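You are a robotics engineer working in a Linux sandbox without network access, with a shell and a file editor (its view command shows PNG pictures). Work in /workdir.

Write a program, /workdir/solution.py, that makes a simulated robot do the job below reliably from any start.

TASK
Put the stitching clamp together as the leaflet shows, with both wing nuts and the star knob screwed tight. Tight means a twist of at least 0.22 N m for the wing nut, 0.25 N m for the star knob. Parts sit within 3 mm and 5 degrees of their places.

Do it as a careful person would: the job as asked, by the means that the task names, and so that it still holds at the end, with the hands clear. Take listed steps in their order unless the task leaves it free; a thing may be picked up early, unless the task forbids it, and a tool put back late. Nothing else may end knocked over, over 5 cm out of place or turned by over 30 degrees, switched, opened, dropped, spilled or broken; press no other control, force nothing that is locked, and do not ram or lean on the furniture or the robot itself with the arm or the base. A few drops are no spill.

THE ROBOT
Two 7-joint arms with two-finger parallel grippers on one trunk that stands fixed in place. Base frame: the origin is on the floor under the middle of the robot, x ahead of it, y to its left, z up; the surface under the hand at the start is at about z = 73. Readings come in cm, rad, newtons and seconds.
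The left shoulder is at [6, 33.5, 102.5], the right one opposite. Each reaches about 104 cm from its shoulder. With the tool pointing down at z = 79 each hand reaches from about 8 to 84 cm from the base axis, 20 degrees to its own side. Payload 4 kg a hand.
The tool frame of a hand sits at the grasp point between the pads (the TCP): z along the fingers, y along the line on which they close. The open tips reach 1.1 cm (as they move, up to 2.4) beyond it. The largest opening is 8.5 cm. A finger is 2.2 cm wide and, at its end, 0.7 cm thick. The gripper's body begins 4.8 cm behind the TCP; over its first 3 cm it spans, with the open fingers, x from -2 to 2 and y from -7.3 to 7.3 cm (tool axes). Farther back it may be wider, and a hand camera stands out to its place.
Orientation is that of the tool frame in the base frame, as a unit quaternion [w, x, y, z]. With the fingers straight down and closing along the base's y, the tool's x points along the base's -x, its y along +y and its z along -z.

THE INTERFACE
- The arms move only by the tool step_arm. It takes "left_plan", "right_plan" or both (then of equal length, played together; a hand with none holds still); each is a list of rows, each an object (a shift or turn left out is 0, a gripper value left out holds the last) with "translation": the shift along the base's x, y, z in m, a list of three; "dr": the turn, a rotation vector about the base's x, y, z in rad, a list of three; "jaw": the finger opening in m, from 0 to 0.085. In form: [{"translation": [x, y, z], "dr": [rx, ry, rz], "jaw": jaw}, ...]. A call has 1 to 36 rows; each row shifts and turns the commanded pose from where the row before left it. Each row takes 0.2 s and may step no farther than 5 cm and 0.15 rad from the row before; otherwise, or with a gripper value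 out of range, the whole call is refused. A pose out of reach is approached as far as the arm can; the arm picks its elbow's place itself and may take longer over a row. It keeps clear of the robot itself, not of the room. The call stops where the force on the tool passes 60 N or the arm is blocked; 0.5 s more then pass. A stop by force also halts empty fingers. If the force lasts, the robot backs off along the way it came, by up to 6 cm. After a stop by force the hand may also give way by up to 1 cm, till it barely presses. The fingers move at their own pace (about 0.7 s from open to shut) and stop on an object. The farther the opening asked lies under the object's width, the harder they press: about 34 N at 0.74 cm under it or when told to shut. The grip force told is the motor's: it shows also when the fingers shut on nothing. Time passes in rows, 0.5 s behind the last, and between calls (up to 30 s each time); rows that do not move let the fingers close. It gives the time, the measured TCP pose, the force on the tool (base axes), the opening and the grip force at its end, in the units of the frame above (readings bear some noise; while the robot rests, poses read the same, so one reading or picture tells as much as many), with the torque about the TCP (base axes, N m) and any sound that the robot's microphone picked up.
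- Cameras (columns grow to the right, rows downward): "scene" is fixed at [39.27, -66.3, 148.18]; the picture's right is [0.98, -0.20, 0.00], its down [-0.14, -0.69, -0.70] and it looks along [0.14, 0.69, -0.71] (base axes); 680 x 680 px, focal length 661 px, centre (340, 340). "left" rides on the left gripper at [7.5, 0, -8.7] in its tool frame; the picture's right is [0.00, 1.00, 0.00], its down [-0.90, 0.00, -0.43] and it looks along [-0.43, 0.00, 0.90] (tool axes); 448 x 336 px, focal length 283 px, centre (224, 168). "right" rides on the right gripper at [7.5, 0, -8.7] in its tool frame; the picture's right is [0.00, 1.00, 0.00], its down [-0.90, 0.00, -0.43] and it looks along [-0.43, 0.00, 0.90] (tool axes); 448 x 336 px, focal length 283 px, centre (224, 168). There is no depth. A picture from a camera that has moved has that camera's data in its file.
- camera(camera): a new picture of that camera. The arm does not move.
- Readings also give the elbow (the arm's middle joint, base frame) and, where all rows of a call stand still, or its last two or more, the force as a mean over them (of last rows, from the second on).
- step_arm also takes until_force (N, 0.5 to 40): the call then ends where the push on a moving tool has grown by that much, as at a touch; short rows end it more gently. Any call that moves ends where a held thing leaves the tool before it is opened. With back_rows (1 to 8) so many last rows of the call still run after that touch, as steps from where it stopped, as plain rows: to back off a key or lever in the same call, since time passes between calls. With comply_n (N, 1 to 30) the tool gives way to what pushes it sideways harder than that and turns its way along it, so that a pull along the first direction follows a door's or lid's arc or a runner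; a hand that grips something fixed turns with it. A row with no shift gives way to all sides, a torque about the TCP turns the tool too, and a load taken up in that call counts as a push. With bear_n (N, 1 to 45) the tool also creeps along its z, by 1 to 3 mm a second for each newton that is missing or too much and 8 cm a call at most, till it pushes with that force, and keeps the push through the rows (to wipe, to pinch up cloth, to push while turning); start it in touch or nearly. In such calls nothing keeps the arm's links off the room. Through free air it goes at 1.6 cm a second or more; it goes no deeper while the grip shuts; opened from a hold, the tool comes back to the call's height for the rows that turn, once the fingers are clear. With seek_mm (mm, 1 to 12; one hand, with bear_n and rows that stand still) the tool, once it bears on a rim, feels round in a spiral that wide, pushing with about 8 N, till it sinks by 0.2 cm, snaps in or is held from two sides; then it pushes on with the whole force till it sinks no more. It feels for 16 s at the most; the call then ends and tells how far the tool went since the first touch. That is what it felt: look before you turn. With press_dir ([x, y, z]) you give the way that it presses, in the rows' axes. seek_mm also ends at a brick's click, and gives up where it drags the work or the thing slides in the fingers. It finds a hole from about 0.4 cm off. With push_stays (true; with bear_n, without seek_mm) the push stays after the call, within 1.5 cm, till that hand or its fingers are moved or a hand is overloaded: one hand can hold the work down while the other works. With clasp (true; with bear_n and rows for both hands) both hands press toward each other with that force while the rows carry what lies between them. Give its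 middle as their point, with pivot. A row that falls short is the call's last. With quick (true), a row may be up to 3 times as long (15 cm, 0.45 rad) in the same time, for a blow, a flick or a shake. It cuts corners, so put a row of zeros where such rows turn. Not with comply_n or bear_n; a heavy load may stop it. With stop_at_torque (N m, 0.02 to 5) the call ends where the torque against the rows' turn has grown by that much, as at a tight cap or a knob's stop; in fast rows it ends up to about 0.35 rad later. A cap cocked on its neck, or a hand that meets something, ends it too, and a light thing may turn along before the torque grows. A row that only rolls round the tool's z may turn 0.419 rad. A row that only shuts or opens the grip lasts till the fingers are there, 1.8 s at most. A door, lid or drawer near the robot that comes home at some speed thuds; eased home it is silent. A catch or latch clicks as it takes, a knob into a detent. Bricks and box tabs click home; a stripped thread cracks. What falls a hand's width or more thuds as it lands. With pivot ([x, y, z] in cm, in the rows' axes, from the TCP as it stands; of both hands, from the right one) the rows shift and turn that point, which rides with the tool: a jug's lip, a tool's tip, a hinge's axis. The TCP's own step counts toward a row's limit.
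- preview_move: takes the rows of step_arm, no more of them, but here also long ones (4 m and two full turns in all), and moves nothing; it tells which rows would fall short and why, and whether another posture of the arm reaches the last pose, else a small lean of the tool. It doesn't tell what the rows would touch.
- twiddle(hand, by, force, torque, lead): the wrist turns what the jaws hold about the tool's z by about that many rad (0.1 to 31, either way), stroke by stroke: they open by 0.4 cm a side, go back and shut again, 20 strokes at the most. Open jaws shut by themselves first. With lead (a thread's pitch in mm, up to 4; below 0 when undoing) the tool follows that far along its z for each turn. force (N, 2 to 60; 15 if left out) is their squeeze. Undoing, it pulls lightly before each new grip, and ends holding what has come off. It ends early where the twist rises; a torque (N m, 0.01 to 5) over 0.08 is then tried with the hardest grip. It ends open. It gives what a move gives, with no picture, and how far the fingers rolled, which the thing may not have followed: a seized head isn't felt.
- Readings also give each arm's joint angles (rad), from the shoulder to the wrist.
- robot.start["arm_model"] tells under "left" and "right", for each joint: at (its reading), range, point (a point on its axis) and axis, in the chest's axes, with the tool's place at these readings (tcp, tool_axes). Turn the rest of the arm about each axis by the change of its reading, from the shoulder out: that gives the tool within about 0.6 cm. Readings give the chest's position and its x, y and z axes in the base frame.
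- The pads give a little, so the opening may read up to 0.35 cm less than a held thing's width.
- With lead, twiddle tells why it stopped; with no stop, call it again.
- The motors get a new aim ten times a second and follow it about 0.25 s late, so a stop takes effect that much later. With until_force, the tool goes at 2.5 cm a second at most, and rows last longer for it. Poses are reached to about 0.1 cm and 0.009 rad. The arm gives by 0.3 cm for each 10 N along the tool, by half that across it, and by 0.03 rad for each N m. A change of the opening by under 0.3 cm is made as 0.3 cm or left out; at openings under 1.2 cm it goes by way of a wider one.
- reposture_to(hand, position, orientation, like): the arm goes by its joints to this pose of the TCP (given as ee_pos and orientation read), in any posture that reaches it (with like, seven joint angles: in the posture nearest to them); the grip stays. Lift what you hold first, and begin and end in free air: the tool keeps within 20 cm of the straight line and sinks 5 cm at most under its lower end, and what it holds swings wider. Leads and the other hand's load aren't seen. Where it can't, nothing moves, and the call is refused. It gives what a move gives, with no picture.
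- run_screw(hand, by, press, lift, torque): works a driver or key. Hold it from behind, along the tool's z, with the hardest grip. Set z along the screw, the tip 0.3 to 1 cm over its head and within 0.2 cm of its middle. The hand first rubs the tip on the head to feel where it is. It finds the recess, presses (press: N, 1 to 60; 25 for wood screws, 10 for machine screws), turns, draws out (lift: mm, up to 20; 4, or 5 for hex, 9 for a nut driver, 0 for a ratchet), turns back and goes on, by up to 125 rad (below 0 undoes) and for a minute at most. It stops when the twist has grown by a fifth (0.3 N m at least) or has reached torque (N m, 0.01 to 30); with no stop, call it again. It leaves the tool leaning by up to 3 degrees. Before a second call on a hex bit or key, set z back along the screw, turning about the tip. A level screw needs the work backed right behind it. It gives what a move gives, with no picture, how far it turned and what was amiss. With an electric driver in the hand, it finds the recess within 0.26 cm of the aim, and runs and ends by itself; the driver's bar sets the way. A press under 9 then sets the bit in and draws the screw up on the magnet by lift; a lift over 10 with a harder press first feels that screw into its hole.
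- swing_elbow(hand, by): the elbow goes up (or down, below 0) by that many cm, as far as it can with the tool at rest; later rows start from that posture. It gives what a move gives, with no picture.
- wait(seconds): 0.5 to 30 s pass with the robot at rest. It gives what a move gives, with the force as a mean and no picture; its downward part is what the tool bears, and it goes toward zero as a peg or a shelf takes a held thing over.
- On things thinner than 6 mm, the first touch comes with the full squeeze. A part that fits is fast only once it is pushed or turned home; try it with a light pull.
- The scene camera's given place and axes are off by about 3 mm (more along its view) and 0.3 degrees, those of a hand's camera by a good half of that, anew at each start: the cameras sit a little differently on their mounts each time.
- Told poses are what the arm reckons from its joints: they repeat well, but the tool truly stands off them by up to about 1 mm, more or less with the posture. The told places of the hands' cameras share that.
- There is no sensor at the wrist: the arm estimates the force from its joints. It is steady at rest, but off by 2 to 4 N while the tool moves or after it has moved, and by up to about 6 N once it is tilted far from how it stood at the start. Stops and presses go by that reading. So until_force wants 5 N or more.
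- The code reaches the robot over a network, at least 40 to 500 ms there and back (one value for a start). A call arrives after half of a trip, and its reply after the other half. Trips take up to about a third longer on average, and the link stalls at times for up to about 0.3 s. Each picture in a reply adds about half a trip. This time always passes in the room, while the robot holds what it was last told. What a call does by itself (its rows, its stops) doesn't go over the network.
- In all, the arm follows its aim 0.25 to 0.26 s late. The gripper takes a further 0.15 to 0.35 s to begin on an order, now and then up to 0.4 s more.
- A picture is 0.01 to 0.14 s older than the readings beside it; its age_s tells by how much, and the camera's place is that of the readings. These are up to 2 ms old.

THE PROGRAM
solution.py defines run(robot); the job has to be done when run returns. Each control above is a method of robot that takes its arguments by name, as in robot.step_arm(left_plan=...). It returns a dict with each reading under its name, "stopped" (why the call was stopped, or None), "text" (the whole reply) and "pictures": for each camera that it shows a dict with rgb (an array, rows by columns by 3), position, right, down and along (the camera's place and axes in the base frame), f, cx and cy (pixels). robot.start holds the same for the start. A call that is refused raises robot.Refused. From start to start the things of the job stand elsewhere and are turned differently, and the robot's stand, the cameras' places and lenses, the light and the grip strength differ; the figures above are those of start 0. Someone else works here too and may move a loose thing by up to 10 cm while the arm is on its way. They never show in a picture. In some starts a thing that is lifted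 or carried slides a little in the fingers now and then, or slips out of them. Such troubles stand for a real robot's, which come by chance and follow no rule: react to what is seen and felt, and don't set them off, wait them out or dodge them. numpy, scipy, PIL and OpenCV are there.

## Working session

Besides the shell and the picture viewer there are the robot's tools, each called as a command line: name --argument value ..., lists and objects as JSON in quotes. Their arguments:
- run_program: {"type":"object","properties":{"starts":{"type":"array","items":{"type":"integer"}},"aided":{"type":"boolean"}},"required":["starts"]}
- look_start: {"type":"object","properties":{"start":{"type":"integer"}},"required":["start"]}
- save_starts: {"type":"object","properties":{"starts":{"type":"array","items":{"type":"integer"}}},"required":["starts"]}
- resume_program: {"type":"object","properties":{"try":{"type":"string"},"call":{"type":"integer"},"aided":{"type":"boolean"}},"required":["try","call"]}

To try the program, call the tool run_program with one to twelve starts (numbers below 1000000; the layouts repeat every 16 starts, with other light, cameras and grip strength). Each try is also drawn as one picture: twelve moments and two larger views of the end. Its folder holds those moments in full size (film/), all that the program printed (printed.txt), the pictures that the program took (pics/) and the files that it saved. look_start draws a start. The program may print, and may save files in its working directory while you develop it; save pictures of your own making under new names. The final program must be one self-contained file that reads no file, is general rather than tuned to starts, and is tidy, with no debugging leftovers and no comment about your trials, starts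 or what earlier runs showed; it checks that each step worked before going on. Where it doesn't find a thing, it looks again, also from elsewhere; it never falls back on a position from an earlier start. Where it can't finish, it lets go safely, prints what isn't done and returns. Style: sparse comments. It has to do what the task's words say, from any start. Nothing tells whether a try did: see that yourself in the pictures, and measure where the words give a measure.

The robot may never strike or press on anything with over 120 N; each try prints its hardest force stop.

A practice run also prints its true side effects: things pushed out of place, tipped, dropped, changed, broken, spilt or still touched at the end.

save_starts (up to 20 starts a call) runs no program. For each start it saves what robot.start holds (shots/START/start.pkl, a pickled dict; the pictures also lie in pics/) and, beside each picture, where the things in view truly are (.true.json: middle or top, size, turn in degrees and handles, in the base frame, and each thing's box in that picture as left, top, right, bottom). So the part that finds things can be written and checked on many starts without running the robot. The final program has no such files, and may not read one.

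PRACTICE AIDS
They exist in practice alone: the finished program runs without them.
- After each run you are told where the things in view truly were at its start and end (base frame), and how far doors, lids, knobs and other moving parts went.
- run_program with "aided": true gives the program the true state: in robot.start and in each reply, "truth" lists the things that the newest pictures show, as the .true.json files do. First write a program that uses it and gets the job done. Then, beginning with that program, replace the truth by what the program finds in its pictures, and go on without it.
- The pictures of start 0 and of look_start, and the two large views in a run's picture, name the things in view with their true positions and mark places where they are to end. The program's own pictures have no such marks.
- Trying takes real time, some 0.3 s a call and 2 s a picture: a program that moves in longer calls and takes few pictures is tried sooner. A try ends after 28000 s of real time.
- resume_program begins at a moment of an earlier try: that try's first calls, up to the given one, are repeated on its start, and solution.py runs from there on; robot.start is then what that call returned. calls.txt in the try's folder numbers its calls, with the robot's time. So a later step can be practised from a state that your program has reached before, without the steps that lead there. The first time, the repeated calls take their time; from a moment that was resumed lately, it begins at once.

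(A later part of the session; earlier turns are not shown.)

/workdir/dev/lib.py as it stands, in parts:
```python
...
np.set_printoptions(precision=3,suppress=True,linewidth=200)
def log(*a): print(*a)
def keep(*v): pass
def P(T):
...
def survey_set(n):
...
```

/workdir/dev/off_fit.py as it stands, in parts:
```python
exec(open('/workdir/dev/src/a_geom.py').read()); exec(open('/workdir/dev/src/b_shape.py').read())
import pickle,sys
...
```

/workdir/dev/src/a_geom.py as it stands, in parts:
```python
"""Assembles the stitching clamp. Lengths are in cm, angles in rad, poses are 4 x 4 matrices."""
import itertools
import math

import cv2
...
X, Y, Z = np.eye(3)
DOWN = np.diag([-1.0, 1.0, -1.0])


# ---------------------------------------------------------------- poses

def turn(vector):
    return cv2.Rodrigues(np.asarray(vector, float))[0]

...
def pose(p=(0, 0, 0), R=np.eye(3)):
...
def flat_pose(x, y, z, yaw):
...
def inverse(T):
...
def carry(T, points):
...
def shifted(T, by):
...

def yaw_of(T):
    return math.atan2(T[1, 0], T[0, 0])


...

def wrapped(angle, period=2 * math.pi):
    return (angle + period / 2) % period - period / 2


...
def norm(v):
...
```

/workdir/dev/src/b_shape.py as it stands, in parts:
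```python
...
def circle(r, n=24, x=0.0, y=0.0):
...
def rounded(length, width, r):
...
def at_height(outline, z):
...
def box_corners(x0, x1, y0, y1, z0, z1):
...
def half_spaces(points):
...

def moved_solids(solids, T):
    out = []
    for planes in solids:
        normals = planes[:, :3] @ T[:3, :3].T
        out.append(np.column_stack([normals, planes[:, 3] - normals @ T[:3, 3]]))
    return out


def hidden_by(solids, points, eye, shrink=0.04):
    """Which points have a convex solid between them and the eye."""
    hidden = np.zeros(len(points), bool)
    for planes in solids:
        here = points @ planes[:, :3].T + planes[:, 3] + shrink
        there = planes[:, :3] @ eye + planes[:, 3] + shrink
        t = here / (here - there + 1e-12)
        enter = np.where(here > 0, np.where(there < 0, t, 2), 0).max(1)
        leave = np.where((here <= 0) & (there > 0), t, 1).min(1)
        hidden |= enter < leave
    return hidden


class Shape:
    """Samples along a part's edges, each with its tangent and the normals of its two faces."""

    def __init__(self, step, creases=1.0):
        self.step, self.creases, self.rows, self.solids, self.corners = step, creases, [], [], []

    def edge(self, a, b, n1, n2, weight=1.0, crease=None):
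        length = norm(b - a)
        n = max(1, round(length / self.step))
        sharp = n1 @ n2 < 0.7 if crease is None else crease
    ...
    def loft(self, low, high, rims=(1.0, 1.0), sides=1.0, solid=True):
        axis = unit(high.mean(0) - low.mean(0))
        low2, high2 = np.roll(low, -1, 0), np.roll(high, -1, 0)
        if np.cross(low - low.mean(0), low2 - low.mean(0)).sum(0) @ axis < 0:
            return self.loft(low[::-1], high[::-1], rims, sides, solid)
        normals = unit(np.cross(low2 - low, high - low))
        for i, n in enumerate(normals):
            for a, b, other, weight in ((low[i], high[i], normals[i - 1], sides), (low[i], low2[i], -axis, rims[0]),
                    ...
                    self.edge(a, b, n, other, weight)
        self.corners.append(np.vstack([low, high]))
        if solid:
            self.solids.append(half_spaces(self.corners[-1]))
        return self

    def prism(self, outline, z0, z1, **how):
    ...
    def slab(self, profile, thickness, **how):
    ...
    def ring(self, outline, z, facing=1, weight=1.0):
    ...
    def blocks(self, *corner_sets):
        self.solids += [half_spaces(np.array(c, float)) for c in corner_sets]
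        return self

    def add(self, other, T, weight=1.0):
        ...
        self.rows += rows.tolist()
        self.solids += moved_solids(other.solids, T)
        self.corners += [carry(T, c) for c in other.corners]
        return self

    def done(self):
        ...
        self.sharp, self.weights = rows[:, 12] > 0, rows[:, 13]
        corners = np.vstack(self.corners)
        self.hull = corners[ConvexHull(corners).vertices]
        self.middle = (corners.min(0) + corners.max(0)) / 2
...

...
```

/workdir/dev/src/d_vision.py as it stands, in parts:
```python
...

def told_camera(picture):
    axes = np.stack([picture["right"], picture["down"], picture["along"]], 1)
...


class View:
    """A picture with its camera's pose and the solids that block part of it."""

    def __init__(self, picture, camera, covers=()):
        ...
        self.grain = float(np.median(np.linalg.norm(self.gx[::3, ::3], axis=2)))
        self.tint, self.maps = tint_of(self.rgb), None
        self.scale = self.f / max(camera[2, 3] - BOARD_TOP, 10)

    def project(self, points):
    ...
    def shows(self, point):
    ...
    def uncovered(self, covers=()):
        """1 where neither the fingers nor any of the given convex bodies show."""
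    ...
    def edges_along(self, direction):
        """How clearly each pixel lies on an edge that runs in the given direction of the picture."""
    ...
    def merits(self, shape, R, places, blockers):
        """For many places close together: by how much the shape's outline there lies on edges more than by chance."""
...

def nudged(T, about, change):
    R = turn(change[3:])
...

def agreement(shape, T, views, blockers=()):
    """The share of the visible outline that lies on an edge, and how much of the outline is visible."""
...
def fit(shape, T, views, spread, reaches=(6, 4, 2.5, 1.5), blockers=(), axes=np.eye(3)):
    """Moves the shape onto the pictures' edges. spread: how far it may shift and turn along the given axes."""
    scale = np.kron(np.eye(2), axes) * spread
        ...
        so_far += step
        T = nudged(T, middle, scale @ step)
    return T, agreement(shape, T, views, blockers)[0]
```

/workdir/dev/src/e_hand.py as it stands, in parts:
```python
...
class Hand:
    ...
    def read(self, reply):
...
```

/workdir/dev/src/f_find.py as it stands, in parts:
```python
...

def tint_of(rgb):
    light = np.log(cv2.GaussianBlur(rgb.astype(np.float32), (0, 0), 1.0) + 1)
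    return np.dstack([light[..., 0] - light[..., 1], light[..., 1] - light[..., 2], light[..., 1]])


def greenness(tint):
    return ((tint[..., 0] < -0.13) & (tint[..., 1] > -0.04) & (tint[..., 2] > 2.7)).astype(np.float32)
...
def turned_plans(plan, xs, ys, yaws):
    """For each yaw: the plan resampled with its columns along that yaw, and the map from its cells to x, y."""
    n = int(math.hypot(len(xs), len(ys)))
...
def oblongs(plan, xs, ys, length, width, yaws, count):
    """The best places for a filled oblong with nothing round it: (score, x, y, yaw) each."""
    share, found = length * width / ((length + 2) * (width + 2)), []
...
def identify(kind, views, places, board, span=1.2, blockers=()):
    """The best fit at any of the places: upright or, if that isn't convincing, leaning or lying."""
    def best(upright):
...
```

View /workdir/v/a.png

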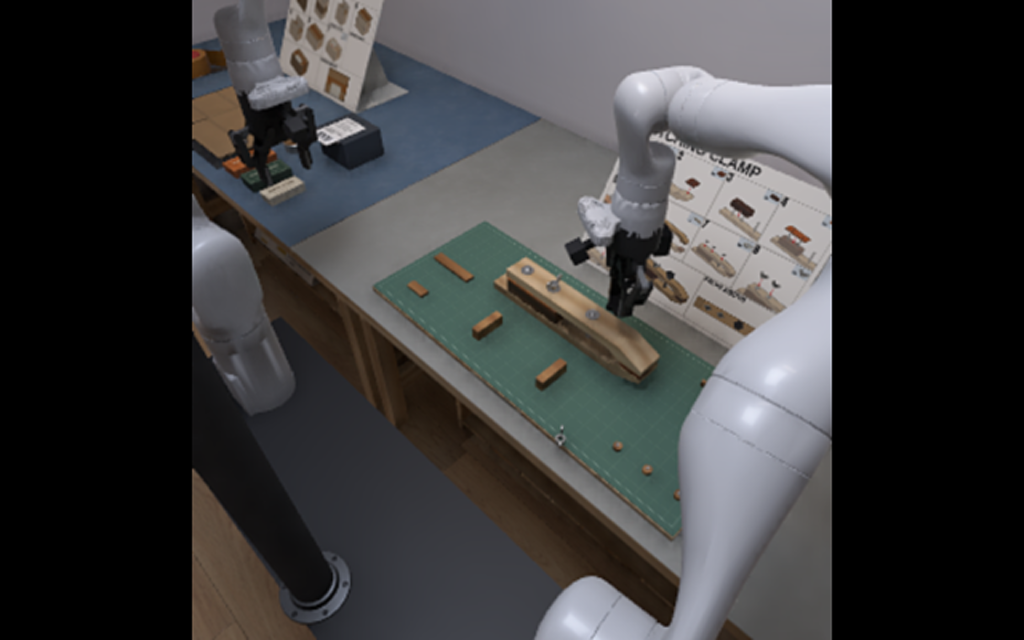

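```bash
cd /workdir/dev; cp -r src src_old; python3 - <<'EOF'
p='src/a_geom.py'; s=open(p).read()
s=s.replace('''import itertools
import math
''','''import functools
import itertools
import math
from collections import namedtuple
from dataclasses import dataclass, replace
''')
s=s.replace('''DOWN = np.diag([-1.0, 1.0, -1.0])
''','''DOWN = np.diag([-1.0, 1.0, -1.0])
PI, NEVER = math.pi, math.inf


class Trouble(Exception):
    """A step didn't go as it should."""
''')
s=s.replace('''def yaw_of(T):''','''def raised_to(T, z):
    return shifted(T, Z * max(z - T[2, 3], 0))


def turned(T, about, by):
    R = turn(by)
    return pose(about + R @ (T[:3, 3] - about), R @ T[:3, :3])


def yaw_of(T):''')
s=s.replace('period=2 * math.pi','period=2 * PI')
open(p,'w').write(s)

p='src/b_shape.py'; s=open(p).read()
s=s.replace('math.pi','PI')
a=s.index('def moved_solids'); b=s.index('def hidden_by')
s=s[:a]+s[b:]
s=s.replace('''    """Samples along a part's edges, each with its tangent and the normals of its two faces."""''','''    """Convex pieces, and samples along the edges, each with its tangent and the normals of its two faces."""''')
s=s.replace('self.step, self.creases, self.rows, self.solids, self.corners = step, creases, [], [], []','self.step, self.creases, self.rows, self.pieces = step, creases, [], []')
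s=s.replace('''        self.corners.append(np.vstack([low, high]))
        if solid:
            self.solids.append(half_spaces(self.corners[-1]))
        return self''','''        return self.blocks(np.vstack([low, high])) if solid else self''')
s=s.replace('''        self.solids += [half_spaces(np.array(c, float)) for c in corner_sets]''','''        self.pieces += [np.array(corners, float) for corners in corner_sets]''')
s=s.replace('''        self.solids += moved_solids(other.solids, T)
        self.corners += [carry(T, c) for c in other.corners]
        return self''','''        return self.blocks(*other.at(T))

    def at(self, T):
        return [carry(T, corners) for corners in self.pieces]''')
s=s.replace('''        corners = np.vstack(self.corners)
''','''        self.solids = [half_spaces(corners) for corners in self.pieces]
        corners = np.vstack(self.pieces)
''')
open(p,'w').write(s)
EOF
cat > src/c_parts.py <<'EOF'


# ---------------------------------------------------------------- the parts, each with z up from the face it rests on

BOLTS, BOLT_TOP, THREAD_PITCH = (-10.75, -4.25, 4.75), 8.17, 0.125
PINS_X, PINS_TOP = 15.0, 3.35
BOARD_THICKNESS = 1.5
BOARD_TOP = 73.0 + BOARD_THICKNESS


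def across(profile, half_width):
    return [(x, y, z) for x, z in profile for y in (-half_width, half_width)]


def bolted_jaw():
    s = Shape(0.4)
    tip = [(10.25, 1.76), (12.25, 0), (17.25, 2.0), (17.25, 2.98), (12.75, 2.98)]
    s.slab([(-17.25, 0), *tip[1:], tip[0], (-17.25, 1.76)], 5.0, solid=False)
    s.blocks(box_corners(-17.25, 12.25, -2.5, 2.5, 0, 1.76), across(tip, 2.5))
    s.step = 0.15
    for x in BOLTS:
        s.prism(circle(0.395, 24, x), 5.7, BOLT_TOP - 0.12, rims=(0, 0))
        s.ring(circle(0.31, 12, x), BOLT_TOP)
    for y in (-1.3, 1.3):
        s.ring(circle(0.22, 12, PINS_X, y), PINS_TOP)
    return s.done()


def drilled_jaw():
    s = Shape(0.4)
    tip = [(8.5, 0), (11.1, -1.22), (15.5, -1.22), (15.5, -0.2), (10.5, 1.78)]
    s.slab([(-15.5, 0), *tip, (-15.5, 1.78)], 5.0, solid=False)
    s.blocks(box_corners(-15.5, 10.5, -2.5, 2.5, 0, 1.78), across(tip, 2.5),
             box_corners(11.1, 15.4, -2.5, 2.5, -1.62, -1.22))
    s.step = 0.1
    for x in BOLTS:
        s.ring(circle(0.44, 16, x - 1.75), 1.78)
    return s.done()


def plate(length, width, thickness, corner, hole, hole_x):
    s = Shape(0.25).prism(rounded(length, width, corner), 0, thickness, rims=(0.5, 1))
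    s.step = 0.1
    for x in (-hole_x, hole_x):
        s.ring(circle(hole, 16, x), thickness).ring(circle(hole, 16, x), 0, -1)
    return s.done()


def washer():
    s = Shape(0.15).prism(circle(1.195, 36), 0, 0.2, rims=(0.3, 1))
    return s.ring(circle(0.445, 16), 0.2).ring(circle(0.445, 16), 0, -1).done()


def wing_nut():
    s = Shape(0.12).prism(circle(0.77), 0, 1.0, rims=(0.3, 1), sides=0.4)
    s.ring(circle(0.43, 16), 1.0).ring(circle(0.43, 16), 0, -1)
    wing = np.array([(0.7, 0.27), (1.83, 0.97), (1.88, 1.4), (1.86, 1.78), (1.62, 2.0), (1.08, 2.0), (0.68, 1.0)])
    for side in (-1, 1):
        s.slab(wing * [side, 1], 0.31, rims=(0.7, 0.7), sides=0.7)
    return s.done()


def star_knob():
    star = circle(1, 60) * (1.9 + 0.3 * np.cos(np.arange(60) * PI / 5))[:, None]
    s = Shape(0.15, creases=0.4).prism(star, 1.35, 2.38, solid=False)
    lobes = np.array([(2.2, 0), (2.0, 0.42), (1.35, 0.75), (-1.35, 0.75), (-2.0, 0.42)])
    lobes = np.vstack([at_height(np.vstack([lobes, -lobes]), z) for z in (1.35, 2.38)])
    s.blocks(*(lobes @ turn(Z * k * PI / 3) for k in range(3)))
    return s.prism(circle(0.8), 0, 1.35, rims=(0.5, 0), sides=0.5).done()


def spring():
    s = Shape(0.12).prism(circle(0.68), 0.05, 3.3, rims=(0.8, 0.8))
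    return s.ring(circle(0.5), 3.3, 1, 0.6).ring(circle(0.5), 0.05, -1, 0.6).done()


# yaw of the tool, width, height of the fingertips and how much higher they may be, cost, shift along x, self-alignment
Grip = namedtuple("Grip", "yaw width tips spare cost along skew", defaults=(0, 0, 0))
# log red/green, log green/blue and log brightness against the board's green; size and height of the top face
Face = namedtuple("Face", "colour length width height")


@dataclass(eq=False)
class Part:
    name: str
    shape: Shape
    period: float
    grips: tuple = ()
    face: Face = None
    stand: float = 0.0
    threaded: bool = False


def plate_grips(tips, spare):
    return tuple(Grip(0, 5.0, tips, spare, abs(along) / 3, along) for along in (0, -3, 3))


BOLTED_JAW = Part("bolted jaw", bolted_jaw(), 2 * PI, face=Face((0.46, 0.13, 0.36), 34.5, 5, 1.9))
DRILLED_JAW = Part("drilled jaw", drilled_jaw(), 2 * PI, (Grip(0, 5.0, 0.1, 0.9, along=-1),),
                   Face((0.44, 0.1, 0.5), 31, 5, 4.0), stand=0.75)
PAD = Part("jaw pad", plate(5, 4.3, 0.4, 0.48, 0.3, 1.3), PI, (Grip(0, 4.3, 0, 0.12), Grip(PI / 2, 5.0, 0.03, 0.1, 1)),
           Face((0.66, 0.05, -0.2), 5, 4.3, 1.0), stand=0.8)
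SPACER = Part("spacer", plate(12.5, 5, 3, 0.35, 0.45, 3.25), PI, plate_grips(1.0, 0.9), Face((0.62, 0.05, -0.7), 12.5, 5, 2.6))
SHIM = Part("shim", plate(12.5, 5, 0.4, 0.38, 0.45, 3.25), PI, plate_grips(-0.2, 0.32), Face((0.76, 0.32, 0), 12.5, 5, 1.0),
            stand=0.8)
SPRING = Part("spring", spring(), 0, (Grip(0, 1.38, 1.4, 0.8),))
WASHER = Part("washer", washer(), 0, (Grip(0, 2.35, -0.3, 0.42),), stand=0.8)
NUT = Part("wing nut", wing_nut(), PI, (Grip(0, 1.52, 0.25, 0.5), Grip(0.5, 1.52, 0.25, 0.4, 1.2, skew=0.5),
                                        Grip(-0.5, 1.52, 0.25, 0.4, 1.2, skew=-0.5), Grip(PI / 2, 3.7, 0.25, 1.0, 2)),
           threaded=True)
KNOB = Part("star knob", star_knob(), PI / 3, (Grip(0, 4.0, 1.1, 0.6), Grip(PI / 6, 4.35, 1.1, 0.6, 1.2)), threaded=True)

# the leaflet's order; each seat is in the bolted jaw's frame
STEPS = [(PAD, flat_pose(PINS_X, 0, 2.98, PI / 2)), (SPACER, flat_pose(-7.5, 0, 1.76, 0)), (SHIM, flat_pose(-7.5, 0, 4.76, 0)),
         (SPRING, flat_pose(BOLTS[2], 0, 1.76, 0)), (DRILLED_JAW, flat_pose(1.75, 0, 5.16, 0)),
         *((WASHER, flat_pose(x, 0, 6.94, 0)) for x in BOLTS),
         *((part, flat_pose(x, 0, 7.14, 0)) for part, x in zip((NUT, NUT, KNOB), BOLTS))]


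# ---------------------------------------------------------------- the gripper, in its tool frame

MOUNT = pose((7.5, 0, -8.7), turn(Y * -0.4445) @ turn(Z * PI / 2))
WIDEST = 8.5


def open_fingers():
    s = Shape(0.15)
    lines = [((-1.1, 4.27, -2.4), (-1.1, 4.27, 0.8), -Y), ((-0.8, 4.27, 1.13), (0.8, 4.27, 1.13), -Y),
             ((1.14, 4.37, 0.69), (1.14, 4.78, 0.69), X), ((1.14, 4.88, 0.55), (1.14, 4.88, -2.55), X),
             ((1.14, 4.5, -2.67), (1.14, 4.83, -2.67), X)]
    for (a, b, normal), mirror in itertools.product(lines, (np.ones(3), np.array([1, -1, 1]))):
        s.edge(a * mirror, b * mirror, normal * mirror, normal * mirror, crease=True)
    return s.blocks(box_corners(-0.1, 0.1, -4.7, 4.7, -0.9, -0.7)).done()


OPEN_FINGERS = open_fingers()


def finger_reach(opening):
    return float(np.interp(opening, (0, 1, 2.4, 4, 5, 6, 7, 8.5), (2.45, 2.44, 2.38, 2.23, 2.08, 1.88, 1.63, 1.09)))


def gripper_boxes(opening):
    """Rows of x0, x1, y0, y1, z0, z1: the two pads first, then the rest of the fingers, the body and the cameras."""
    tip, half = finger_reach(opening), opening / 2
    finger = [(-1.1, 1.1, half, half + 0.72, tip - 3.8, tip), (-1.0, 1.0, half, half + 1.3, tip - 4.4, tip - 0.6),
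              (-1.6, 1.6, half, half + 3.3, tip - 6.5, tip - 4.2), (-2.0, 2.0, half, 6.4 + 0.13 * opening, -9.6, tip - 6.2)]
    boxes = [b for x0, x1, y0, y1, z0, z1 in finger for b in ((x0, x1, y0, y1, z0, z1), (x0, x1, -y1, -y0, z0, z1))]
    return np.array(boxes + [(-2, 2, -4.2, 4.2, -10, -4.8), (-4, 4, -4, 4, -34, -9.8), (-5.7, -3, -2.5, 2.5, -12.5, -8.1),
                             (6.5, 10.1, -1.8, 1.8, -12.5, -8.1), (3, 8.2, -5, 5, -19, -12.5)])


@functools.lru_cache(None)
def gripper_cloud(opening, boxes=None):
    """Points on the gripper, each with the share of a margin that it has to keep above things."""
    clouds = []
    for box in gripper_boxes(opening)[:boxes]:
        spacing = np.clip(-box[5] / 6, 0.55, 1.6)
        grid = np.stack(np.meshgrid(*(np.linspace(a, b, 2 + int((b - a) / spacing)) for a, b in box.reshape(3, 2))), -1)
        clouds.append(grid[(np.isclose(grid, box[::2]) | np.isclose(grid, box[1::2])).any(-1)])
    cloud, tip = np.vstack(clouds), finger_reach(opening)
    cloud[:, 2] = np.minimum(cloud[:, 2], tip - 0.25 * (np.abs(cloud[:, 0]) > 1))
    return np.column_stack([cloud, np.clip((tip - cloud[:, 2] - 1) / 4, 0, 1)])
EOF
python3 - <<'EOF'
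p='/workdir/dev/src/d_vision.py'; s=open(p).read()
s=s.replace('math.pi','PI')
a=s.index('def nudged'); b=s.index('def agreement')
s=s[:a]+s[b:]
s=s.replace('T = nudged(T, middle, scale @ step)','T = shifted(turned(T, middle, (scale @ step)[3:]), (scale @ step)[:3])')
s=s.replace('''class View:''','''def tint_of(rgb):
    light = np.log(cv2.GaussianBlur(rgb.astype(np.float32), (0, 0), 1.0) + 1)
    return np.dstack([light[..., 0] - light[..., 1], light[..., 1] - light[..., 2], light[..., 1]])


class View:''')
s=s.replace('''        self.tint, self.maps = tint_of(self.rgb), None
''','''        tint = tint_of(self.rgb)
        self.green = (tint[..., 0] < -0.13) & (tint[..., 1] > -0.04) & (tint[..., 2] > 2.7)
        self.tint = tint - (np.median(tint[self.green], 0) if self.green.sum() > 2000 else np.float32([-0.28, 0.1, 4.55]))
        self.maps = None
''')
s+='''

def best_fit(shape, guesses, views, spread, **how):
    return max((fit(shape, T, views, spread, **how) for T in guesses), key=lambda result: result[1])
'''
open(p,'w').write(s)
EOF
cat > src/e_find.py <<'EOF'


# ---------------------------------------------------------------- finding things

CELL = 0.25
BOARD = Shape(1.0).prism(rounded(69.8, 29.7, 0.1), -BOARD_THICKNESS, 0, rims=(0, 1), sides=0).done()
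# what is fixed to the board, in its frame: the stands for the parts and a peg
FIXTURES = [box_corners(-11.3, -9.7, -10, -4, 0, 2.37), box_corners(4.2, 5.8, -10, -4, 0, 2.37),
            box_corners(-28.3, -26.7, -5, 4, 0, 0.75), box_corners(-28.2, -26.8, -10.9, -8.1, 0, 0.75),
            box_corners(23, 24, 9.6, 10.6, 0, 1.2), *(box_corners(x - 0.5, x + 0.5, -10, -9, 0, 0.75) for x in (21, 26.5, 32))]
LEAFLET_WIDTH, LEAFLET_SIDE = 42.0, [(-0.9, 0), (12.4, 26.8), (14.5, 26.8), (19.5, 0)]
Sighting = namedtuple("Sighting", "T share evidence")
UNSEEN = Sighting(None, 0.0, -NEVER)


def plan_of(views, images, frame, xs, ys, z, covers=()):
    """The mean of the views' images on a level plane, the fainter the fewer views show a cell."""
    gx, gy = np.meshgrid(xs, ys)
    points = carry(frame, np.dstack([gx, gy, np.full_like(gx, z)]))
    total, count = np.zeros(gx.shape), np.zeros(gx.shape)
    for view, image in zip(views, images):
        pixels = view.project(points).astype(np.float32)
        seen = cv2.remap(view.uncovered(covers), pixels, None, cv2.INTER_NEAREST)
        total += seen * cv2.remap(image.astype(np.float32), pixels, None, cv2.INTER_LINEAR)
        count += seen
    return (total / (count + 0.2)).astype(np.float32)


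def turned_plans(plan, xs, ys, yaws):
    """For each yaw: the plan resampled with its columns along that yaw, and the map from its cells to x, y."""
    n = int(math.hypot(len(xs), len(ys)))
    for yaw in yaws:
        R = turn(Z * yaw)[:2, :2]
        M = np.column_stack([R, np.array([len(xs), len(ys)]) / 2 - R @ [n / 2, n / 2]])
        place = M * CELL + [[0, 0, xs[0]], [0, 0, ys[0]]]
        yield yaw, cv2.warpAffine(plan, M, (n, n), flags=cv2.INTER_LINEAR | cv2.WARP_INVERSE_MAP), place


def box_mean(plan, length, width):
    return cv2.blur(plan, (int(length / CELL) | 1, int(width / CELL) | 1))


def disc(radius):
    return cv2.getStructuringElement(cv2.MORPH_ELLIPSE, (2 * round(radius / CELL) + 1,) * 2)


def peaks(score, apart, count):
    for _ in range(count):
        _, best, _, at = cv2.minMaxLoc(score)
        cv2.circle(score, at, int(apart / CELL), 0, -1)
        yield best, at


def oblongs(plan, xs, ys, length, width, yaws, count):
    """The best places for a filled oblong with nothing round it: (score, x, y, yaw) each."""
    share, found, kept = length * width / ((length + 2) * (width + 2)), [], []
    for yaw, image, place in turned_plans(plan, xs, ys, yaws):
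        inside = box_mean(image, length, width)
        score = inside - 0.7 * (box_mean(image, length + 2, width + 2) - share * inside) / (1 - share)
        found += [(best, *(place @ [*at, 1]), yaw) for best, at in peaks(score, 4, count)]
    for one in sorted(found, reverse=True):
        if one[0] > 0.12 and all(math.dist(one[1:3], other[1:3]) > 4 for other in kept):
            kept.append(one)
    return kept[:count]


def find_board(views):
    """The board's pose, with x along it to the right, and the share of its outline that shows."""
    xs, ys = np.arange(10, 90, CELL), np.arange(-70, 70, CELL)
    plan = plan_of(views, [v.green for v in views], np.eye(4), xs, ys, BOARD_TOP)
    for _, x, y, yaw in oblongs(plan, xs, ys, 70, 30, np.radians(np.arange(-130, -49, 1.5)), 1):
        return fit(BOARD, flat_pose(x, y, BOARD_TOP, yaw), views, [1, 1, 0, 0, 0, 0.03], (8, 5, 3, 2, 1.5))
    return None, 0


def find_leaflet(views, board, covers):
    """The corners of the leaflet's stand, whose foot is the nearest long straight edge behind the board."""
    xs, ys = np.arange(-55, 55, CELL), np.arange(15.5, 40, CELL)
    images = [v.edges_along(v.camera[:3, :3].T @ board[:3, 0]) for v in views]
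    plan, found = plan_of(views, images, board, xs, ys, -BOARD_THICKNESS, covers), []
    for yaw, image, place in turned_plans(plan, xs, ys, np.radians(np.arange(-20, 20.1, 0.5))):
        score = box_mean(image, LEAFLET_WIDTH, CELL)
        for row in np.flatnonzero(score.max(1) > 0.17):
            found.append((score[row].max(), *(place @ [score[row].argmax(), row, 1]), yaw))
    if not found:
        return None
    best = max(found)[0]
    nearest = min(one[2] for one in found if one[0] > 0.75 * best)
    _, x, y, yaw = max(one for one in found if one[2] < nearest + 0.6)
    return leaflet_at(board @ flat_pose(x, y, -BOARD_THICKNESS, yaw), LEAFLET_WIDTH + 3)


def leaflet_at(foot, width):
    return carry(foot, [(x, y, z) for x in (-width / 2, width / 2) for y, z in LEAFLET_SIDE])


def spots(views, board, covers):
    """Places where the pictures show something small and either finely drawn or dark, the plainest first."""
    xs, ys = np.arange(-55, 55, CELL), np.arange(-20, 32, CELL)
    busy = [v.busy() for v in views]
    dark = [np.clip((-0.1 - v.tint[..., 2]) / 0.25, 0, 1) * (v.tint[..., 0] > 0.15) * (v.tint[..., 1] < 0.05) for v in views]
    fine, blots = 0, 0
    for level in (0, -BOARD_THICKNESS):
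        fine = np.maximum(fine, plan_of(views, busy, board, xs, ys, level + 0.7, covers))
        plan = plan_of(views, dark, board, xs, ys, level + 1.9, covers)
        inner, outer = (cv2.filter2D(plan, -1, disc(r) / np.float32(disc(r).sum())) for r in (1.5, 3.5))
        blots = np.maximum(blots, 1.6 * (inner - outer))
    found = [*peaks(fine, 1.9, 24), *peaks(blots, 3, 3)]
    return [(best, carry(board, [xs[at[0]], ys[at[1]], 0])) for best, at in sorted(found, reverse=True) if best > 0.08]


def turns_for(part, heading, upright):
    if part.face:
        yaws = [heading + a + b for a in np.arange(0, part.period, PI) for b in (-0.06, 0, 0.06)]
        if part is PAD:
            yaws = np.arange(0, PI, 0.13)
        pitches, rolls = ((0,), (0,)) if upright else ((-0.26, -0.13, 0, 0.13, 0.26), (-0.4, -0.2, 0, 0.2, 0.4))
        if part is SPACER and not upright:
            rolls += (PI / 2,)
        return [turn(Z * y) @ turn(Y * p) @ turn(X * r) for y in yaws for p in pitches for r in rolls]
    if upright:
        return [turn(Z * a) for a in np.arange(0, part.period + 1e-3, 0.2)]
    leans = [turn(tilt * np.array([math.cos(a), math.sin(a), 0]))
             for tilt in np.radians(np.arange(18, 181 if part.period else 91, 18))
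             for a in np.linspace(0, 2 * PI, 1 + int(19 * math.sin(tilt)), endpoint=False)]
    return [lean @ turn(Z * a) for lean in leans for a in np.arange(0, part.period + 1e-3, 0.35)]


def sighting(part, T, views, blockers=()):
    share, length = agreement(part.shape, T, views, blockers)
    return Sighting(T, share, (share - 0.3) * length * part.shape.step / len(views))


def recognise(part, views, place, board, heading=0.0, upright=True, span=1.2, blockers=()):
    """The pose near a place, resting on the board or the table, in which the part fits the pictures best."""
    shape, top = part.shape, board[2, 3]
    place = np.array([*place[:2], top])
    views = sorted((v for v in views if v.shows(place)), key=lambda v: norm(v.camera[:3, 3] - place))[:4]
    if not views:
        return UNSEEN
    outside = (np.abs(carry(inverse(board), place)[:2]) - (35, 15)).max()
    overhang = span if upright else norm(np.ptp(shape.hull, axis=0)) / 2
    levels = [0] * bool(outside < span) + [-BOARD_THICKNESS] * bool(outside > -overhang)
    if part.stand and upright and outside < 0:
        levels.append(part.stand)
    steps = np.linspace(-span, span, 15)
    offsets, guesses = place + list(itertools.product(steps, steps, levels)), []
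    for R in turns_for(part, heading, upright):
        places = offsets - [*(R @ shape.middle)[:2], (shape.hull @ R[2]).min()]
        merit = sum(v.merits(shape, R, places, blockers) for v in views)
        guesses.append((merit.max(), pose(places[merit.argmax()], R)))
    guesses.sort(key=lambda guess: -guess[0])
    count, spread, reaches = (2, LEVEL, (4, 2.5, 2, 1.5)) if upright else (30, LEANING, (6, 5, 4, 3, 2, 1.5))
    fits = [fit(shape, T, views, spread, reaches, blockers)[0] for _, T in guesses[:count]]
    return max((sighting(part, T, views, blockers) for T in fits), key=lambda s: s.evidence)


def identify(part, views, places, board, **how):
    """The best fit at any of the places: upright or, if that isn't convincing, leaning or lying."""
    def best(upright):
        found = [recognise(part, views, T[:3, 3], board, yaw_of(T), upright, **how) for T in places]
        return max(found, key=lambda s: s.evidence, default=UNSEEN)

    standing = best(True)
    other = best(False) if standing.share < 0.68 else standing
    return other if other.share > standing.share + 0.05 else standing


def find_large(part, views, board, covers):
    """Looks for a part by its colour, then fits its shape."""
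    colour, length, width, height = part.face
    images = [np.exp(-0.5 * (((v.tint - colour) / (0.1, 0.1, 0.45)) ** 2).sum(2)) for v in views]
    xs, ys = np.arange(-55, 55, CELL), np.arange(-19, 34, CELL)
    plan = plan_of(views, images, board, xs, ys, height, covers)
    yaws = np.radians(np.arange(0, 180, 1.5 if length > 20 else 5))
    places = [board @ flat_pose(x, y, 0, yaw) for _, x, y, yaw in oblongs(plan, xs, ys, length, width, yaws, 3)]
    return identify(part, views, places, board, span=2.0)
EOF
rm src/f_find.py; mv src/e_hand.py src/f_hand.py
python3 - <<'EOF'
p='/workdir/dev/src/d_vision.py'; s=open(p).read()
s=s.replace('''def told_camera(picture):''','''# how far a fit may shift and turn a thing along x, y and z
LEVEL, LEANING = (0.3, 0.3, 0.08, 0.003, 0.003, 0.15), (0.3, 0.3, 0.2, 0.15, 0.15, 0.15)


def told_camera(picture):''')
s=s.replace('''"""Moves the shape onto the pictures' edges. spread: how far it may shift and turn along the given axes."""''','''"""Moves the shape onto the pictures' edges; gives its pose and the share of its outline that then lies on edges."""''')
open(p,'w').write(s)
p='/workdir/dev/lib.py'; s=open(p).read()
s=s.replace("def log(*a): print(*a)","PARTS={p.name:p for p in (BOLTED_JAW,DRILLED_JAW,PAD,SPACER,SHIM,SPRING,WASHER,NUT,KNOB)}\nSHAPES={k:p.shape for k,p in PARTS.items()}\ndef log(*a): print(*a)")
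open(p,'w').write(s)
EOF
cat > off8.py <<'EOF'
from lib import *
import time
cv2.setNumThreads(1)
for n in map(int,sys.argv[1:]):
    V,tags,things,meta=survey_set(n); S=V[:8]; t0=time.time()
    B,s=find_board(S); b=things['board'][0]
    Bz=fit(BOARD,B,S,[.3,.3,.3,0,0,.01],(3,2,1.5))[0]
    covers=[]; out=''
    for p in (BOLTED_JAW,DRILLED_JAW,SPACER,SHIM,PAD):
        r=find_large(p,S,B,covers); covers+=p.shape.at(r.T); out+=f" {r.share:.2f}/e{norm(carry(r.T,p.shape.middle)[:2]-things[p.name][0]['centre'][:2]):.1f}/z{r.T[2,3]:.2f}"
    F=find_leaflet(S,B,covers+BOARD.at(B)); covers+=[F]+[carry(B,f) for f in FIXTURES[:2]]
    print(n,P(B),round(s,2),'z',round(Bz[2,3],2),out,f'{time.time()-t0:.1f}s'); t0=time.time()
    sp=spots(S,B,covers); small=(WASHER,SPRING,NUT,KNOB); out=''
    for st,pl in sp:
        near=[f"{k.name[-4:]}{t['tilt'] or ''}" for k in small for t in things[k.name] if math.dist(t['centre'][:2],pl[:2])<1.3]
        r,k=max(((recognise(k,S,pl,B),k) for k in small),key=lambda r:r[0].evidence)
        if near or st>.25 or r.share>.55: out+=f" | {st:.2f} {''.join(near) or '-'}>{k.name[-4:]} {r.share:.2f}"
    print(out)
    for k in small:
        for t in things[k.name]:
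            d=min(math.dist(t['centre'][:2],p[1][:2]) for p in sp)
            if d>.8: print('   MISS',k.name,round(d,1))
    print(f'   {len(sp)} spots {time.time()-t0:.1f}s',flush=True)
EOF
export OMP_NUM_THREADS=1 OPENBLAS_NUM_THREADS=1
python3 off8.py 16 17 18 19 20 21 22 23 > /tmp/o1.txt 2>&1 & python3 off8.py 24 25 26 27 28 29 30 31 > /tmp/o2.txt 2>&1; wait; cat /tmp/o1.txt /tmp/o2.txt
```

```text
16 [56.38 1.79 74.50 y-88.8 t0.0] 0.88 z 74.46  0.89/e0.0/z74.39 0.88/e0.0/z76.91 0.90/e0.0/z74.34 0.97/e0.0/z75.23 0.92/e0.0/z75.25 3.9s
 | 1.03 knob>knob 0.83 | 0.61  nut> nut 0.76 | 0.60 ring>ring 0.63 | 0.60 sher>sher 0.90 | 0.58 sher>sher 0.91 | 0.57  nut> nut 0.80 | 0.57 sher>sher 0.93 | 0.53 ->ring 0.03 | 0.46 ->ring 0.01 | 0.45 ->ring 0.26 | 0.40 ->ring 0.49 | 0.40 -> nut 0.46 | 0.38 -> nut 0.39 | 0.37 -> nut 0.34 | 0.37 ->ring 0.44 | 0.36 -> nut 0.23 | 0.36 -> nut 0.76 | 0.36 -> nut 0.29 | 0.36 -> nut 0.63 | 0.33 -> nut 0.38 | 0.33 -> nut 0.38 | 0.31 ring>ring 0.63 | 0.31 ->sher 0.30 | 0.31 ->sher 0.40 | 0.30 ->ring 0.31 | 0.30 -> nut 0.27 | 0.30 -> nut 0.34
   27 spots 6.3s
17 [47.87 4.18 74.50 y-90.9 t0.0] 0.88 z 74.53  0.80/e0.1/z74.45 0.85/e0.1/z76.94 0.88/e0.2/z74.36 0.94/e0.1/z75.27 0.82/e0.1/z75.29 3.8s
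 | 0.79 knob46>knob 0.39 | 0.72 ->sher 0.38 | 0.63 ->knob 0.36 | 0.61  nut> nut 0.84 | 0.60 sher>sher 0.94 | 0.60 sher>sher 0.95 | 0.58 sher>sher 0.95 | 0.57  nut> nut 0.80 | 0.54 ring>ring 0.70 | 0.42 -> nut 0.84 | 0.38 -> nut 0.30 | 0.37 ->knob 0.37 | 0.36 ->knob 0.39 | 0.36 -> nut 0.84 | 0.36 -> nut 0.24 | 0.33 -> nut 0.37 | 0.33 ->ring 0.24 | 0.31 -> nut 0.66 | 0.31 knob46>knob 0.39 | 0.30 ->ring 0.24 | 0.30 ->ring 0.43 | 0.30 ->sher 0.78 | 0.29 ->sher 0.95 | 0.29 ->ring 0.33 | 0.28 ->knob 0.29 | 0.28 -> nut 0.44 | 0.27 ->sher 0.29
   27 spots 6.4s
18 [42.50 -0.43 74.50 y-89.9 t0.0] 0.87 z 74.53  0.93/e0.0/z74.45 0.86/e0.0/z76.91 0.95/e0.1/z74.40 0.98/e0.1/z75.26 0.89/e0.1/z75.32 3.9s
 | 1.02 knob>knob 0.88 | 0.66 ->knob 0.33 | 0.63 sher>sher 0.93 | 0.62 sher>sher 0.93 | 0.61 sher>sher 0.94 | 0.60  nut> nut 0.85 | 0.59 ->ring 0.01 | 0.59  nut> nut 0.82 | 0.58 ring>ring 0.69 | 0.51 -> nut 0.82 | 0.45 ->ring 0.31 | 0.45 -> nut 0.59 | 0.44 ->sher 0.30 | 0.44 -> nut 0.37 | 0.43 -> nut 0.49 | 0.38 knob>knob 0.88 | 0.37 ->ring 0.47 | 0.36 -> nut 0.29 | 0.35 -> nut 0.35 | 0.35 -> nut 0.46 | 0.34 ->knob 0.88 | 0.34 -> nut 0.41 | 0.34 ->sher 0.25 | 0.33 ->ring 0.29 | 0.33 ->knob 0.29 | 0.33 ->sher 0.81 | 0.31 ->sher 0.93
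   27 spots 6.5s
19 [51.02 6.75 74.50 y-90.0 t0.0] 0.78 z 74.49  0.75/e0.1/z74.39 0.80/e0.0/z76.94 0.93/e0.1/z73.95 0.97/e0.1/z75.24 0.94/e0.1/z75.28 5.7s
 | 0.88 knob>knob 0.72 | 0.65 sher>sher 0.87 | 0.65  nut> nut 0.71 | 0.65 sher>sher 0.86 | 0.63  nut> nut 0.68 | 0.63 sher>sher 0.86 | 0.55 ring>ring 0.60 | 0.54 ->ring 0.01 | 0.52 -> nut 0.56 | 0.46 ->ring 0.36 | 0.38 -> nut 0.22 | 0.37 -> nut 0.55 | 0.37 -> nut 0.33 | 0.36 -> nut 0.72 | 0.36 ->ring 0.33 | 0.35 ->ring 0.24 | 0.33 ->ring 0.26 | 0.32 ->ring 0.27 | 0.31 ->ring 0.27 | 0.31 ->ring 0.27 | 0.30 ->ring 0.23 | 0.30 -> nut 0.36 | 0.29 ->ring 0.30 | 0.29 ->ring 0.59 | 0.28 ->sher 0.87 | 0.28 ->sher 0.87 | 0.28 -> nut 0.37
   27 spots 6.3s
20 [47.34 5.62 74.50 y-91.1 t0.0] 0.85 z 74.52  0.80/e0.0/z74.48 0.84/e0.1/z77.03 0.80/e0.0/z74.25 0.93/e0.1/z75.24 0.87/e0.1/z75.31 3.7s
 | 1.05 knob>knob 0.83 | 0.66 ring>ring 0.72 | 0.65  nut> nut 0.84 | 0.61 ->sher 0.33 | 0.60  nut> nut 0.82 | 0.60 sher>sher 0.82 | 0.59 ->sher 0.37 | 0.57 sher>sher 0.93 | 0.56 sher>sher 0.92 | 0.49 -> nut 0.67 | 0.45 -> nut 0.42 | 0.44 -> nut 0.84 | 0.40 -> nut 0.52 | 0.38 ->knob 0.85 | 0.38 ->ring 0.34 | 0.37 -> nut 0.31 | 0.36 -> nut 0.82 | 0.36 -> nut 0.27 | 0.36 -> nut 0.24 | 0.34 ->knob 0.83 | 0.33 ->ring 0.22 | 0.33 ->ring 0.72 | 0.32 ->sher 0.93 | 0.32 ->knob 0.51 | 0.32 -> nut 0.67 | 0.32 ->ring 0.25 | 0.31 ->ring 0.68
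   27 spots 6.2s
21 [47.47 -5.58 74.50 y-88.9 t0.0] 0.84 z 74.56  0.85/e0.1/z74.47 0.91/e0.0/z76.94 0.91/e0.1/z74.41 0.95/e0.0/z75.31 0.91/e0.1/z75.23 3.7s
 | 1.05 knob>knob 0.81 | 0.62 -> nut 0.34 | 0.61 ->sher 0.44 | 0.58 ring>ring 0.61 | 0.56 sher>sher 0.93 | 0.56 sher>sher 0.94 | 0.55  nut> nut 0.79 | 0.55  nut31> nut 0.50 | 0.53 sher>sher 0.93 | 0.46 -> nut 0.38 | 0.42 -> nut 0.31 | 0.38 -> nut 0.35 | 0.37 -> nut 0.68 | 0.37 -> nut 0.51 | 0.37 ->ring 0.25 | 0.35 -> nut 0.28 | 0.35 -> nut 0.33 | 0.35 -> nut 0.41 | 0.34 -> nut 0.41 | 0.34 -> nut 0.45 | 0.33 -> nut 0.26 | 0.33 -> nut 0.36 | 0.29 ->ring 0.27 | 0.29 -> nut 0.43 | 0.29 -> nut 0.58 | 0.29 ->sher 0.93 | 0.28 -> nut 0.37
   27 spots 6.3s
22 [42.49 9.57 74.50 y-90.0 t0.0] 0.8 z 74.47  0.74/e0.1/z74.50 0.79/e0.0/z76.94 0.86/e0.1/z73.81 0.98/e0.0/z75.34 0.91/e0.0/z75.33 11.2s
 | 1.07 knob>knob 0.72 | 0.81 ->knob 0.37 | 0.64 ring>ring 0.65 | 0.63 sher>sher 0.75 | 0.63 ->ring 0.29 | 0.61 sher>sher 0.74 | 0.60  nut> nut 0.75 | 0.60 sher>sher 0.85 | 0.54 ->sher 0.34 | 0.52  nut120> nut 0.48 | 0.48 ->sher 0.40 | 0.44 ->sher 0.43 | 0.43 -> nut 0.38 | 0.42 -> nut 0.55 | 0.39 -> nut 0.42 | 0.39 -> nut 0.43 | 0.36 ->ring 0.64 | 0.36 ->ring 0.20 | 0.36 ->sher 0.51 | 0.35 -> nut 0.37 | 0.35 -> nut 0.28 | 0.34 -> nut 0.36 | 0.33 -> nut 0.51 | 0.33 -> nut 0.44 | 0.33 ->sher 0.33 | 0.33 ->sher 0.48 | 0.33 -> nut 0.33
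   27 spots 6.4s
23 [46.76 3.78 74.50 y-89.1 t0.0] 0.89 z 74.52  0.84/e0.1/z74.43 0.90/e0.0/z76.91 0.89/e0.0/z74.36 0.96/e0.0/z75.26 0.91/e0.1/z75.35 3.6s
 | 1.04 knob>knob 0.89 | 0.66 ring>ring 0.79 | 0.64  nut> nut 0.85 | 0.61 sher>sher 0.96 | 0.61 sher>sher 0.96 | 0.60  nut> nut 0.84 | 0.59 sher>sher 0.96 | 0.54 ->knob 0.37 | 0.54 ->ring 0.30 | 0.45 -> nut 0.47 | 0.43 -> nut 0.85 | 0.42 ->knob 0.87 | 0.41 ->sher 0.32 | 0.41 ->sher 0.28 | 0.40 -> nut 0.28 | 0.39 ->sher 0.84 | 0.38 -> nut 0.84 | 0.38 ->knob 0.89 | 0.36 ->ring 0.23 | 0.35 -> nut 0.51 | 0.35 -> nut 0.44 | 0.35 ->ring 0.30 | 0.35 -> nut 0.43 | 0.35 ->sher 0.47 | 0.34 ->ring 0.29 | 0.32 ->knob 0.89 | 0.32 ->ring 0.34
   27 spots 6.4s
24 [36.17 -1.41 74.50 y-90.5 t0.0] 0.79 z 74.51  0.86/e0.0/z74.46 0.89/e0.0/z76.89 0.94/e0.1/z74.43 0.98/e0.0/z75.30 0.88/e0.0/z75.26 3.5s
 | 1.05 knob>knob 0.77 | 0.67 -> nut 0.24 | 0.63 ->ring 0.02 | 0.62  nut> nut 0.78 | 0.59 sher>sher 0.90 | 0.56  nut> nut 0.73 | 0.53 sher>sher 0.87 | 0.53 sher>sher 0.73 | 0.51 ring>ring 0.56 | 0.38 -> nut 0.54 | 0.36 ->knob 0.77 | 0.33 -> nut 0.46 | 0.32 -> nut 0.31 | 0.32 ->ring 0.44 | 0.31 ->knob 0.30 | 0.30 ->sher 0.25 | 0.30 -> nut 0.72 | 0.30 ->sher 0.86 | 0.29 ->ring 0.26 | 0.29 ->ring 0.36 | 0.29 ->ring 0.25 | 0.29 ->sher 0.39 | 0.29 sher>sher 0.73 | 0.28 ->ring 0.56 | 0.27 -> nut 0.31 | 0.27 -> nut 0.38 | 0.27 ->sher 0.73
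   27 spots 6.1s
25 [37.37 -10.38 74.50 y-90.0 t0.0] 0.8 z 74.49  0.89/e0.2/z74.48 0.81/e0.1/z77.01 0.82/e0.1/z74.30 0.92/e0.1/z75.29 0.90/e0.1/z75.35 3.6s
 | 0.79 knob>knob 0.69 | 0.72 ->knob 0.24 | 0.66 ring>ring 0.52 | 0.64  nut> nut 0.75 | 0.63  nut> nut 0.75 | 0.63 ->ring 0.36 | 0.56 sher>sher 0.85 | 0.55 sher>sher 0.86 | 0.54 -> nut 0.46 | 0.52 ->knob 0.29 | 0.50 -> nut 0.45 | 0.48 ->ring 0.30 | 0.48 -> nut 0.29 | 0.46 sher>sher 0.83 | 0.43 ->sher 0.33 | 0.42 -> nut 0.75 | 0.40 -> nut 0.42 | 0.40 ->knob 0.28 | 0.39 -> nut 0.28 | 0.39 ->knob 0.28 | 0.37 knob>knob 0.68 | 0.37 ->sher 0.85 | 0.37 -> nut 0.22 | 0.35 -> nut 0.74 | 0.35 -> nut 0.43 | 0.34 ->sher 0.35 | 0.33 ->ring 0.36
   27 spots 6.2s
26 [57.42 -0.04 74.50 y-89.0 t0.0] 0.85 z 74.49  0.83/e0.1/z74.44 0.83/e0.0/z76.96 0.77/e0.1/z74.36 0.93/e0.1/z75.30 0.83/e0.1/z75.30 7.2s
 | 0.93 knob>knob 0.81 | 0.60  nut> nut 0.80 | 0.60 sher>sher 0.94 | 0.59 sher>sher 0.92 | 0.58  nut> nut 0.74 | 0.58 sher>sher 0.93 | 0.57 ring90> nut 0.54 | 0.55 ->ring 0.03 | 0.55 ->ring 0.02 | 0.52 ring90> nut 0.58 | 0.46 -> nut 0.80 | 0.42 -> nut 0.31 | 0.41 -> nut 0.38 | 0.41 ring90> nut 0.58 | 0.39 ->ring 0.23 | 0.38 -> nut 0.46 | 0.38 -> nut 0.38 | 0.38 ->sher 0.29 | 0.36 -> nut 0.74 | 0.36 -> nut 0.53 | 0.34 ->ring 0.33 | 0.33 -> nut 0.74 | 0.32 ->ring 0.23 | 0.32 -> nut 0.45 | 0.32 -> nut 0.30 | 0.32 ->sher 0.93 | 0.31 ->sher 0.23
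   MISS spring 1.1
   27 spots 6.3s
27 [42.58 -9.98 74.50 y-88.9 t0.0] 0.8 z 74.48  0.84/e0.1/z74.41 0.81/e0.0/z76.89 0.85/e0.1/z74.29 0.95/e0.1/z75.25 0.88/e0.2/z75.20 3.6s
 | 1.05 knob>knob 0.79 | 0.64 ->ring 0.38 | 0.61 ->sher 0.30 | 0.60  nut> nut 0.75 | 0.57 sher>sher 0.93 | 0.56  nut> nut 0.81 | 0.54 sher>sher 0.93 | 0.49 ring>ring 0.76 | 0.48 sher>sher 0.77 | 0.43 -> nut 0.81 | 0.42 ->sher 0.25 | 0.38 -> nut 0.36 | 0.37 -> nut 0.51 | 0.36 -> nut 0.81 | 0.35 -> nut 0.28 | 0.34 -> nut 0.44 | 0.34 -> nut 0.26 | 0.33 -> nut 0.34 | 0.33 ->ring 0.25 | 0.32 ->ring 0.36 | 0.32 -> nut 0.33 | 0.31 ->ring 0.42 | 0.31 -> nut 0.75 | 0.31 -> nut 0.22 | 0.29 ->knob 0.79 | 0.29 ->ring 0.26 | 0.29 -> nut 0.23
   27 spots 6.7s
28 [52.39 -5.38 74.50 y-90.0 t0.0] 0.62 z 74.53  0.84/e0.2/z74.43 0.80/e0.1/z76.92 0.95/e0.0/z74.32 0.94/e0.1/z75.20 0.91/e0.1/z75.24 3.3s
 | 0.88 knob47> nut 0.40 | 0.69 ->ring 0.30 | 0.58  nut> nut 0.78 | 0.58 -> nut 0.35 | 0.55 sher>sher 0.91 | 0.54 ring>ring 0.72 | 0.52 sher>sher 0.90 | 0.49 sher>sher 0.89 | 0.49 -> nut 0.33 | 0.49 ->ring 0.31 | 0.45  nut> nut 0.76 | 0.44 ->knob 0.35 | 0.41 -> nut 0.37 | 0.40 -> nut 0.30 | 0.40 -> nut 0.28 | 0.40 -> nut 0.33 | 0.39 knob47> nut 0.40 | 0.38 ->knob 0.34 | 0.36 ->knob 0.32 | 0.36 -> nut 0.29 | 0.36 -> nut 0.28 | 0.35 -> nut 0.38 | 0.34 -> nut 0.78 | 0.32 -> nut 0.43 | 0.32 -> nut 0.76 | 0.31 ->sher 0.34 | 0.30 -> nut 0.28
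   27 spots 6.0s
29 [46.72 9.72 74.50 y-92.6 t0.0] 0.81 z 74.54  0.87/e0.0/z74.49 0.87/e0.1/z76.95 0.94/e0.2/z74.25 0.98/e0.1/z75.29 0.92/e0.1/z75.19 3.3s
 | 0.89 knob63> nut 0.44 | 0.63  nut> nut 0.87 | 0.62 -> nut 0.32 | 0.61 sher>sher 0.96 | 0.60  nut> nut 0.85 | 0.59 ->sher 0.33 | 0.58 sher>sher 0.95 | 0.57 sher>sher 0.94 | 0.56 ring>ring 0.79 | 0.51 -> nut 0.64 | 0.49 knob63> nut 0.44 | 0.48 -> nut 0.62 | 0.45 ->sher 0.44 | 0.42 knob63> nut 0.40 | 0.42 -> nut 0.44 | 0.41 ->ring 0.41 | 0.41 -> nut 0.47 | 0.40 -> nut 0.48 | 0.40 -> nut 0.47 | 0.38 ->knob 0.38 | 0.38 -> nut 0.45 | 0.37 ->sher 0.35 | 0.37 -> nut 0.44 | 0.37 -> nut 0.63 | 0.36 ->sher 0.89 | 0.35 ->ring 0.27 | 0.34 -> nut 0.63
   27 spots 6.2s
30 [47.03 1.99 74.50 y-89.4 t0.0] 0.88 z 74.52  0.83/e0.1/z74.38 0.87/e0.1/z76.85 0.95/e0.1/z74.38 0.94/e0.1/z75.24 0.88/e0.2/z75.33 3.6s
 | 0.81 knob>knob 0.86 | 0.58 sher>sher 0.95 | 0.57  nut> nut 0.87 | 0.57 sher>sher 0.96 | 0.56 ->sher 0.32 | 0.56 sher>sher 0.95 | 0.55 ->ring 0.06 | 0.54  nut> nut 0.81 | 0.52 ring>ring 0.74 | 0.45 -> nut 0.37 | 0.43 ->ring 0.29 | 0.38 knob>knob 0.86 | 0.36 -> nut 0.30 | 0.36 ->ring 0.24 | 0.35 ->knob 0.29 | 0.34 -> nut 0.81 | 0.33 ->ring 0.23 | 0.33 -> nut 0.81 | 0.33 -> nut 0.87 | 0.31 ->sher 0.84 | 0.31 -> nut 0.36 | 0.31 -> nut 0.40 | 0.31 -> nut 0.43 | 0.29 knob>knob 0.86 | 0.28 -> nut 0.38 | 0.28 -> nut 0.45 | 0.28 -> nut 0.37
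   27 spots 5.9s
31 [51.77 -0.79 74.50 y-88.4 t0.0] 0.7 z 74.43  0.79/e0.0/z74.28 0.82/e0.1/z76.98 0.85/e0.0/z74.35 0.96/e0.0/z75.23 0.91/e0.1/z75.30 3.7s
 | 0.87 knob>knob 0.78 | 0.64 sher>sher 0.87 | 0.63  nut> nut 0.72 | 0.63 sher>sher 0.87 | 0.61  nut> nut 0.74 | 0.60 sher>sher 0.87 | 0.57 ring>ring 0.63 | 0.54 ->ring 0.03 | 0.49 -> nut 0.40 | 0.47 -> nut 0.44 | 0.47 ->ring 0.01 | 0.46 -> nut 0.33 | 0.42 -> nut 0.38 | 0.40 ->knob 0.78 | 0.39 -> nut 0.73 | 0.36 ->ring 0.23 | 0.34 -> nut 0.36 | 0.34 ->ring 0.33 | 0.34 ->ring 0.22 | 0.34 ->sher 0.35 | 0.33 ->ring 0.26 | 0.31 ->ring 0.39 | 0.31 -> nut 0.74 | 0.31 -> nut 0.33 | 0.31 -> nut 0.72 | 0.30 -> nut 0.43 | 0.30 -> nut 0.38
   27 spots 5.9s
```

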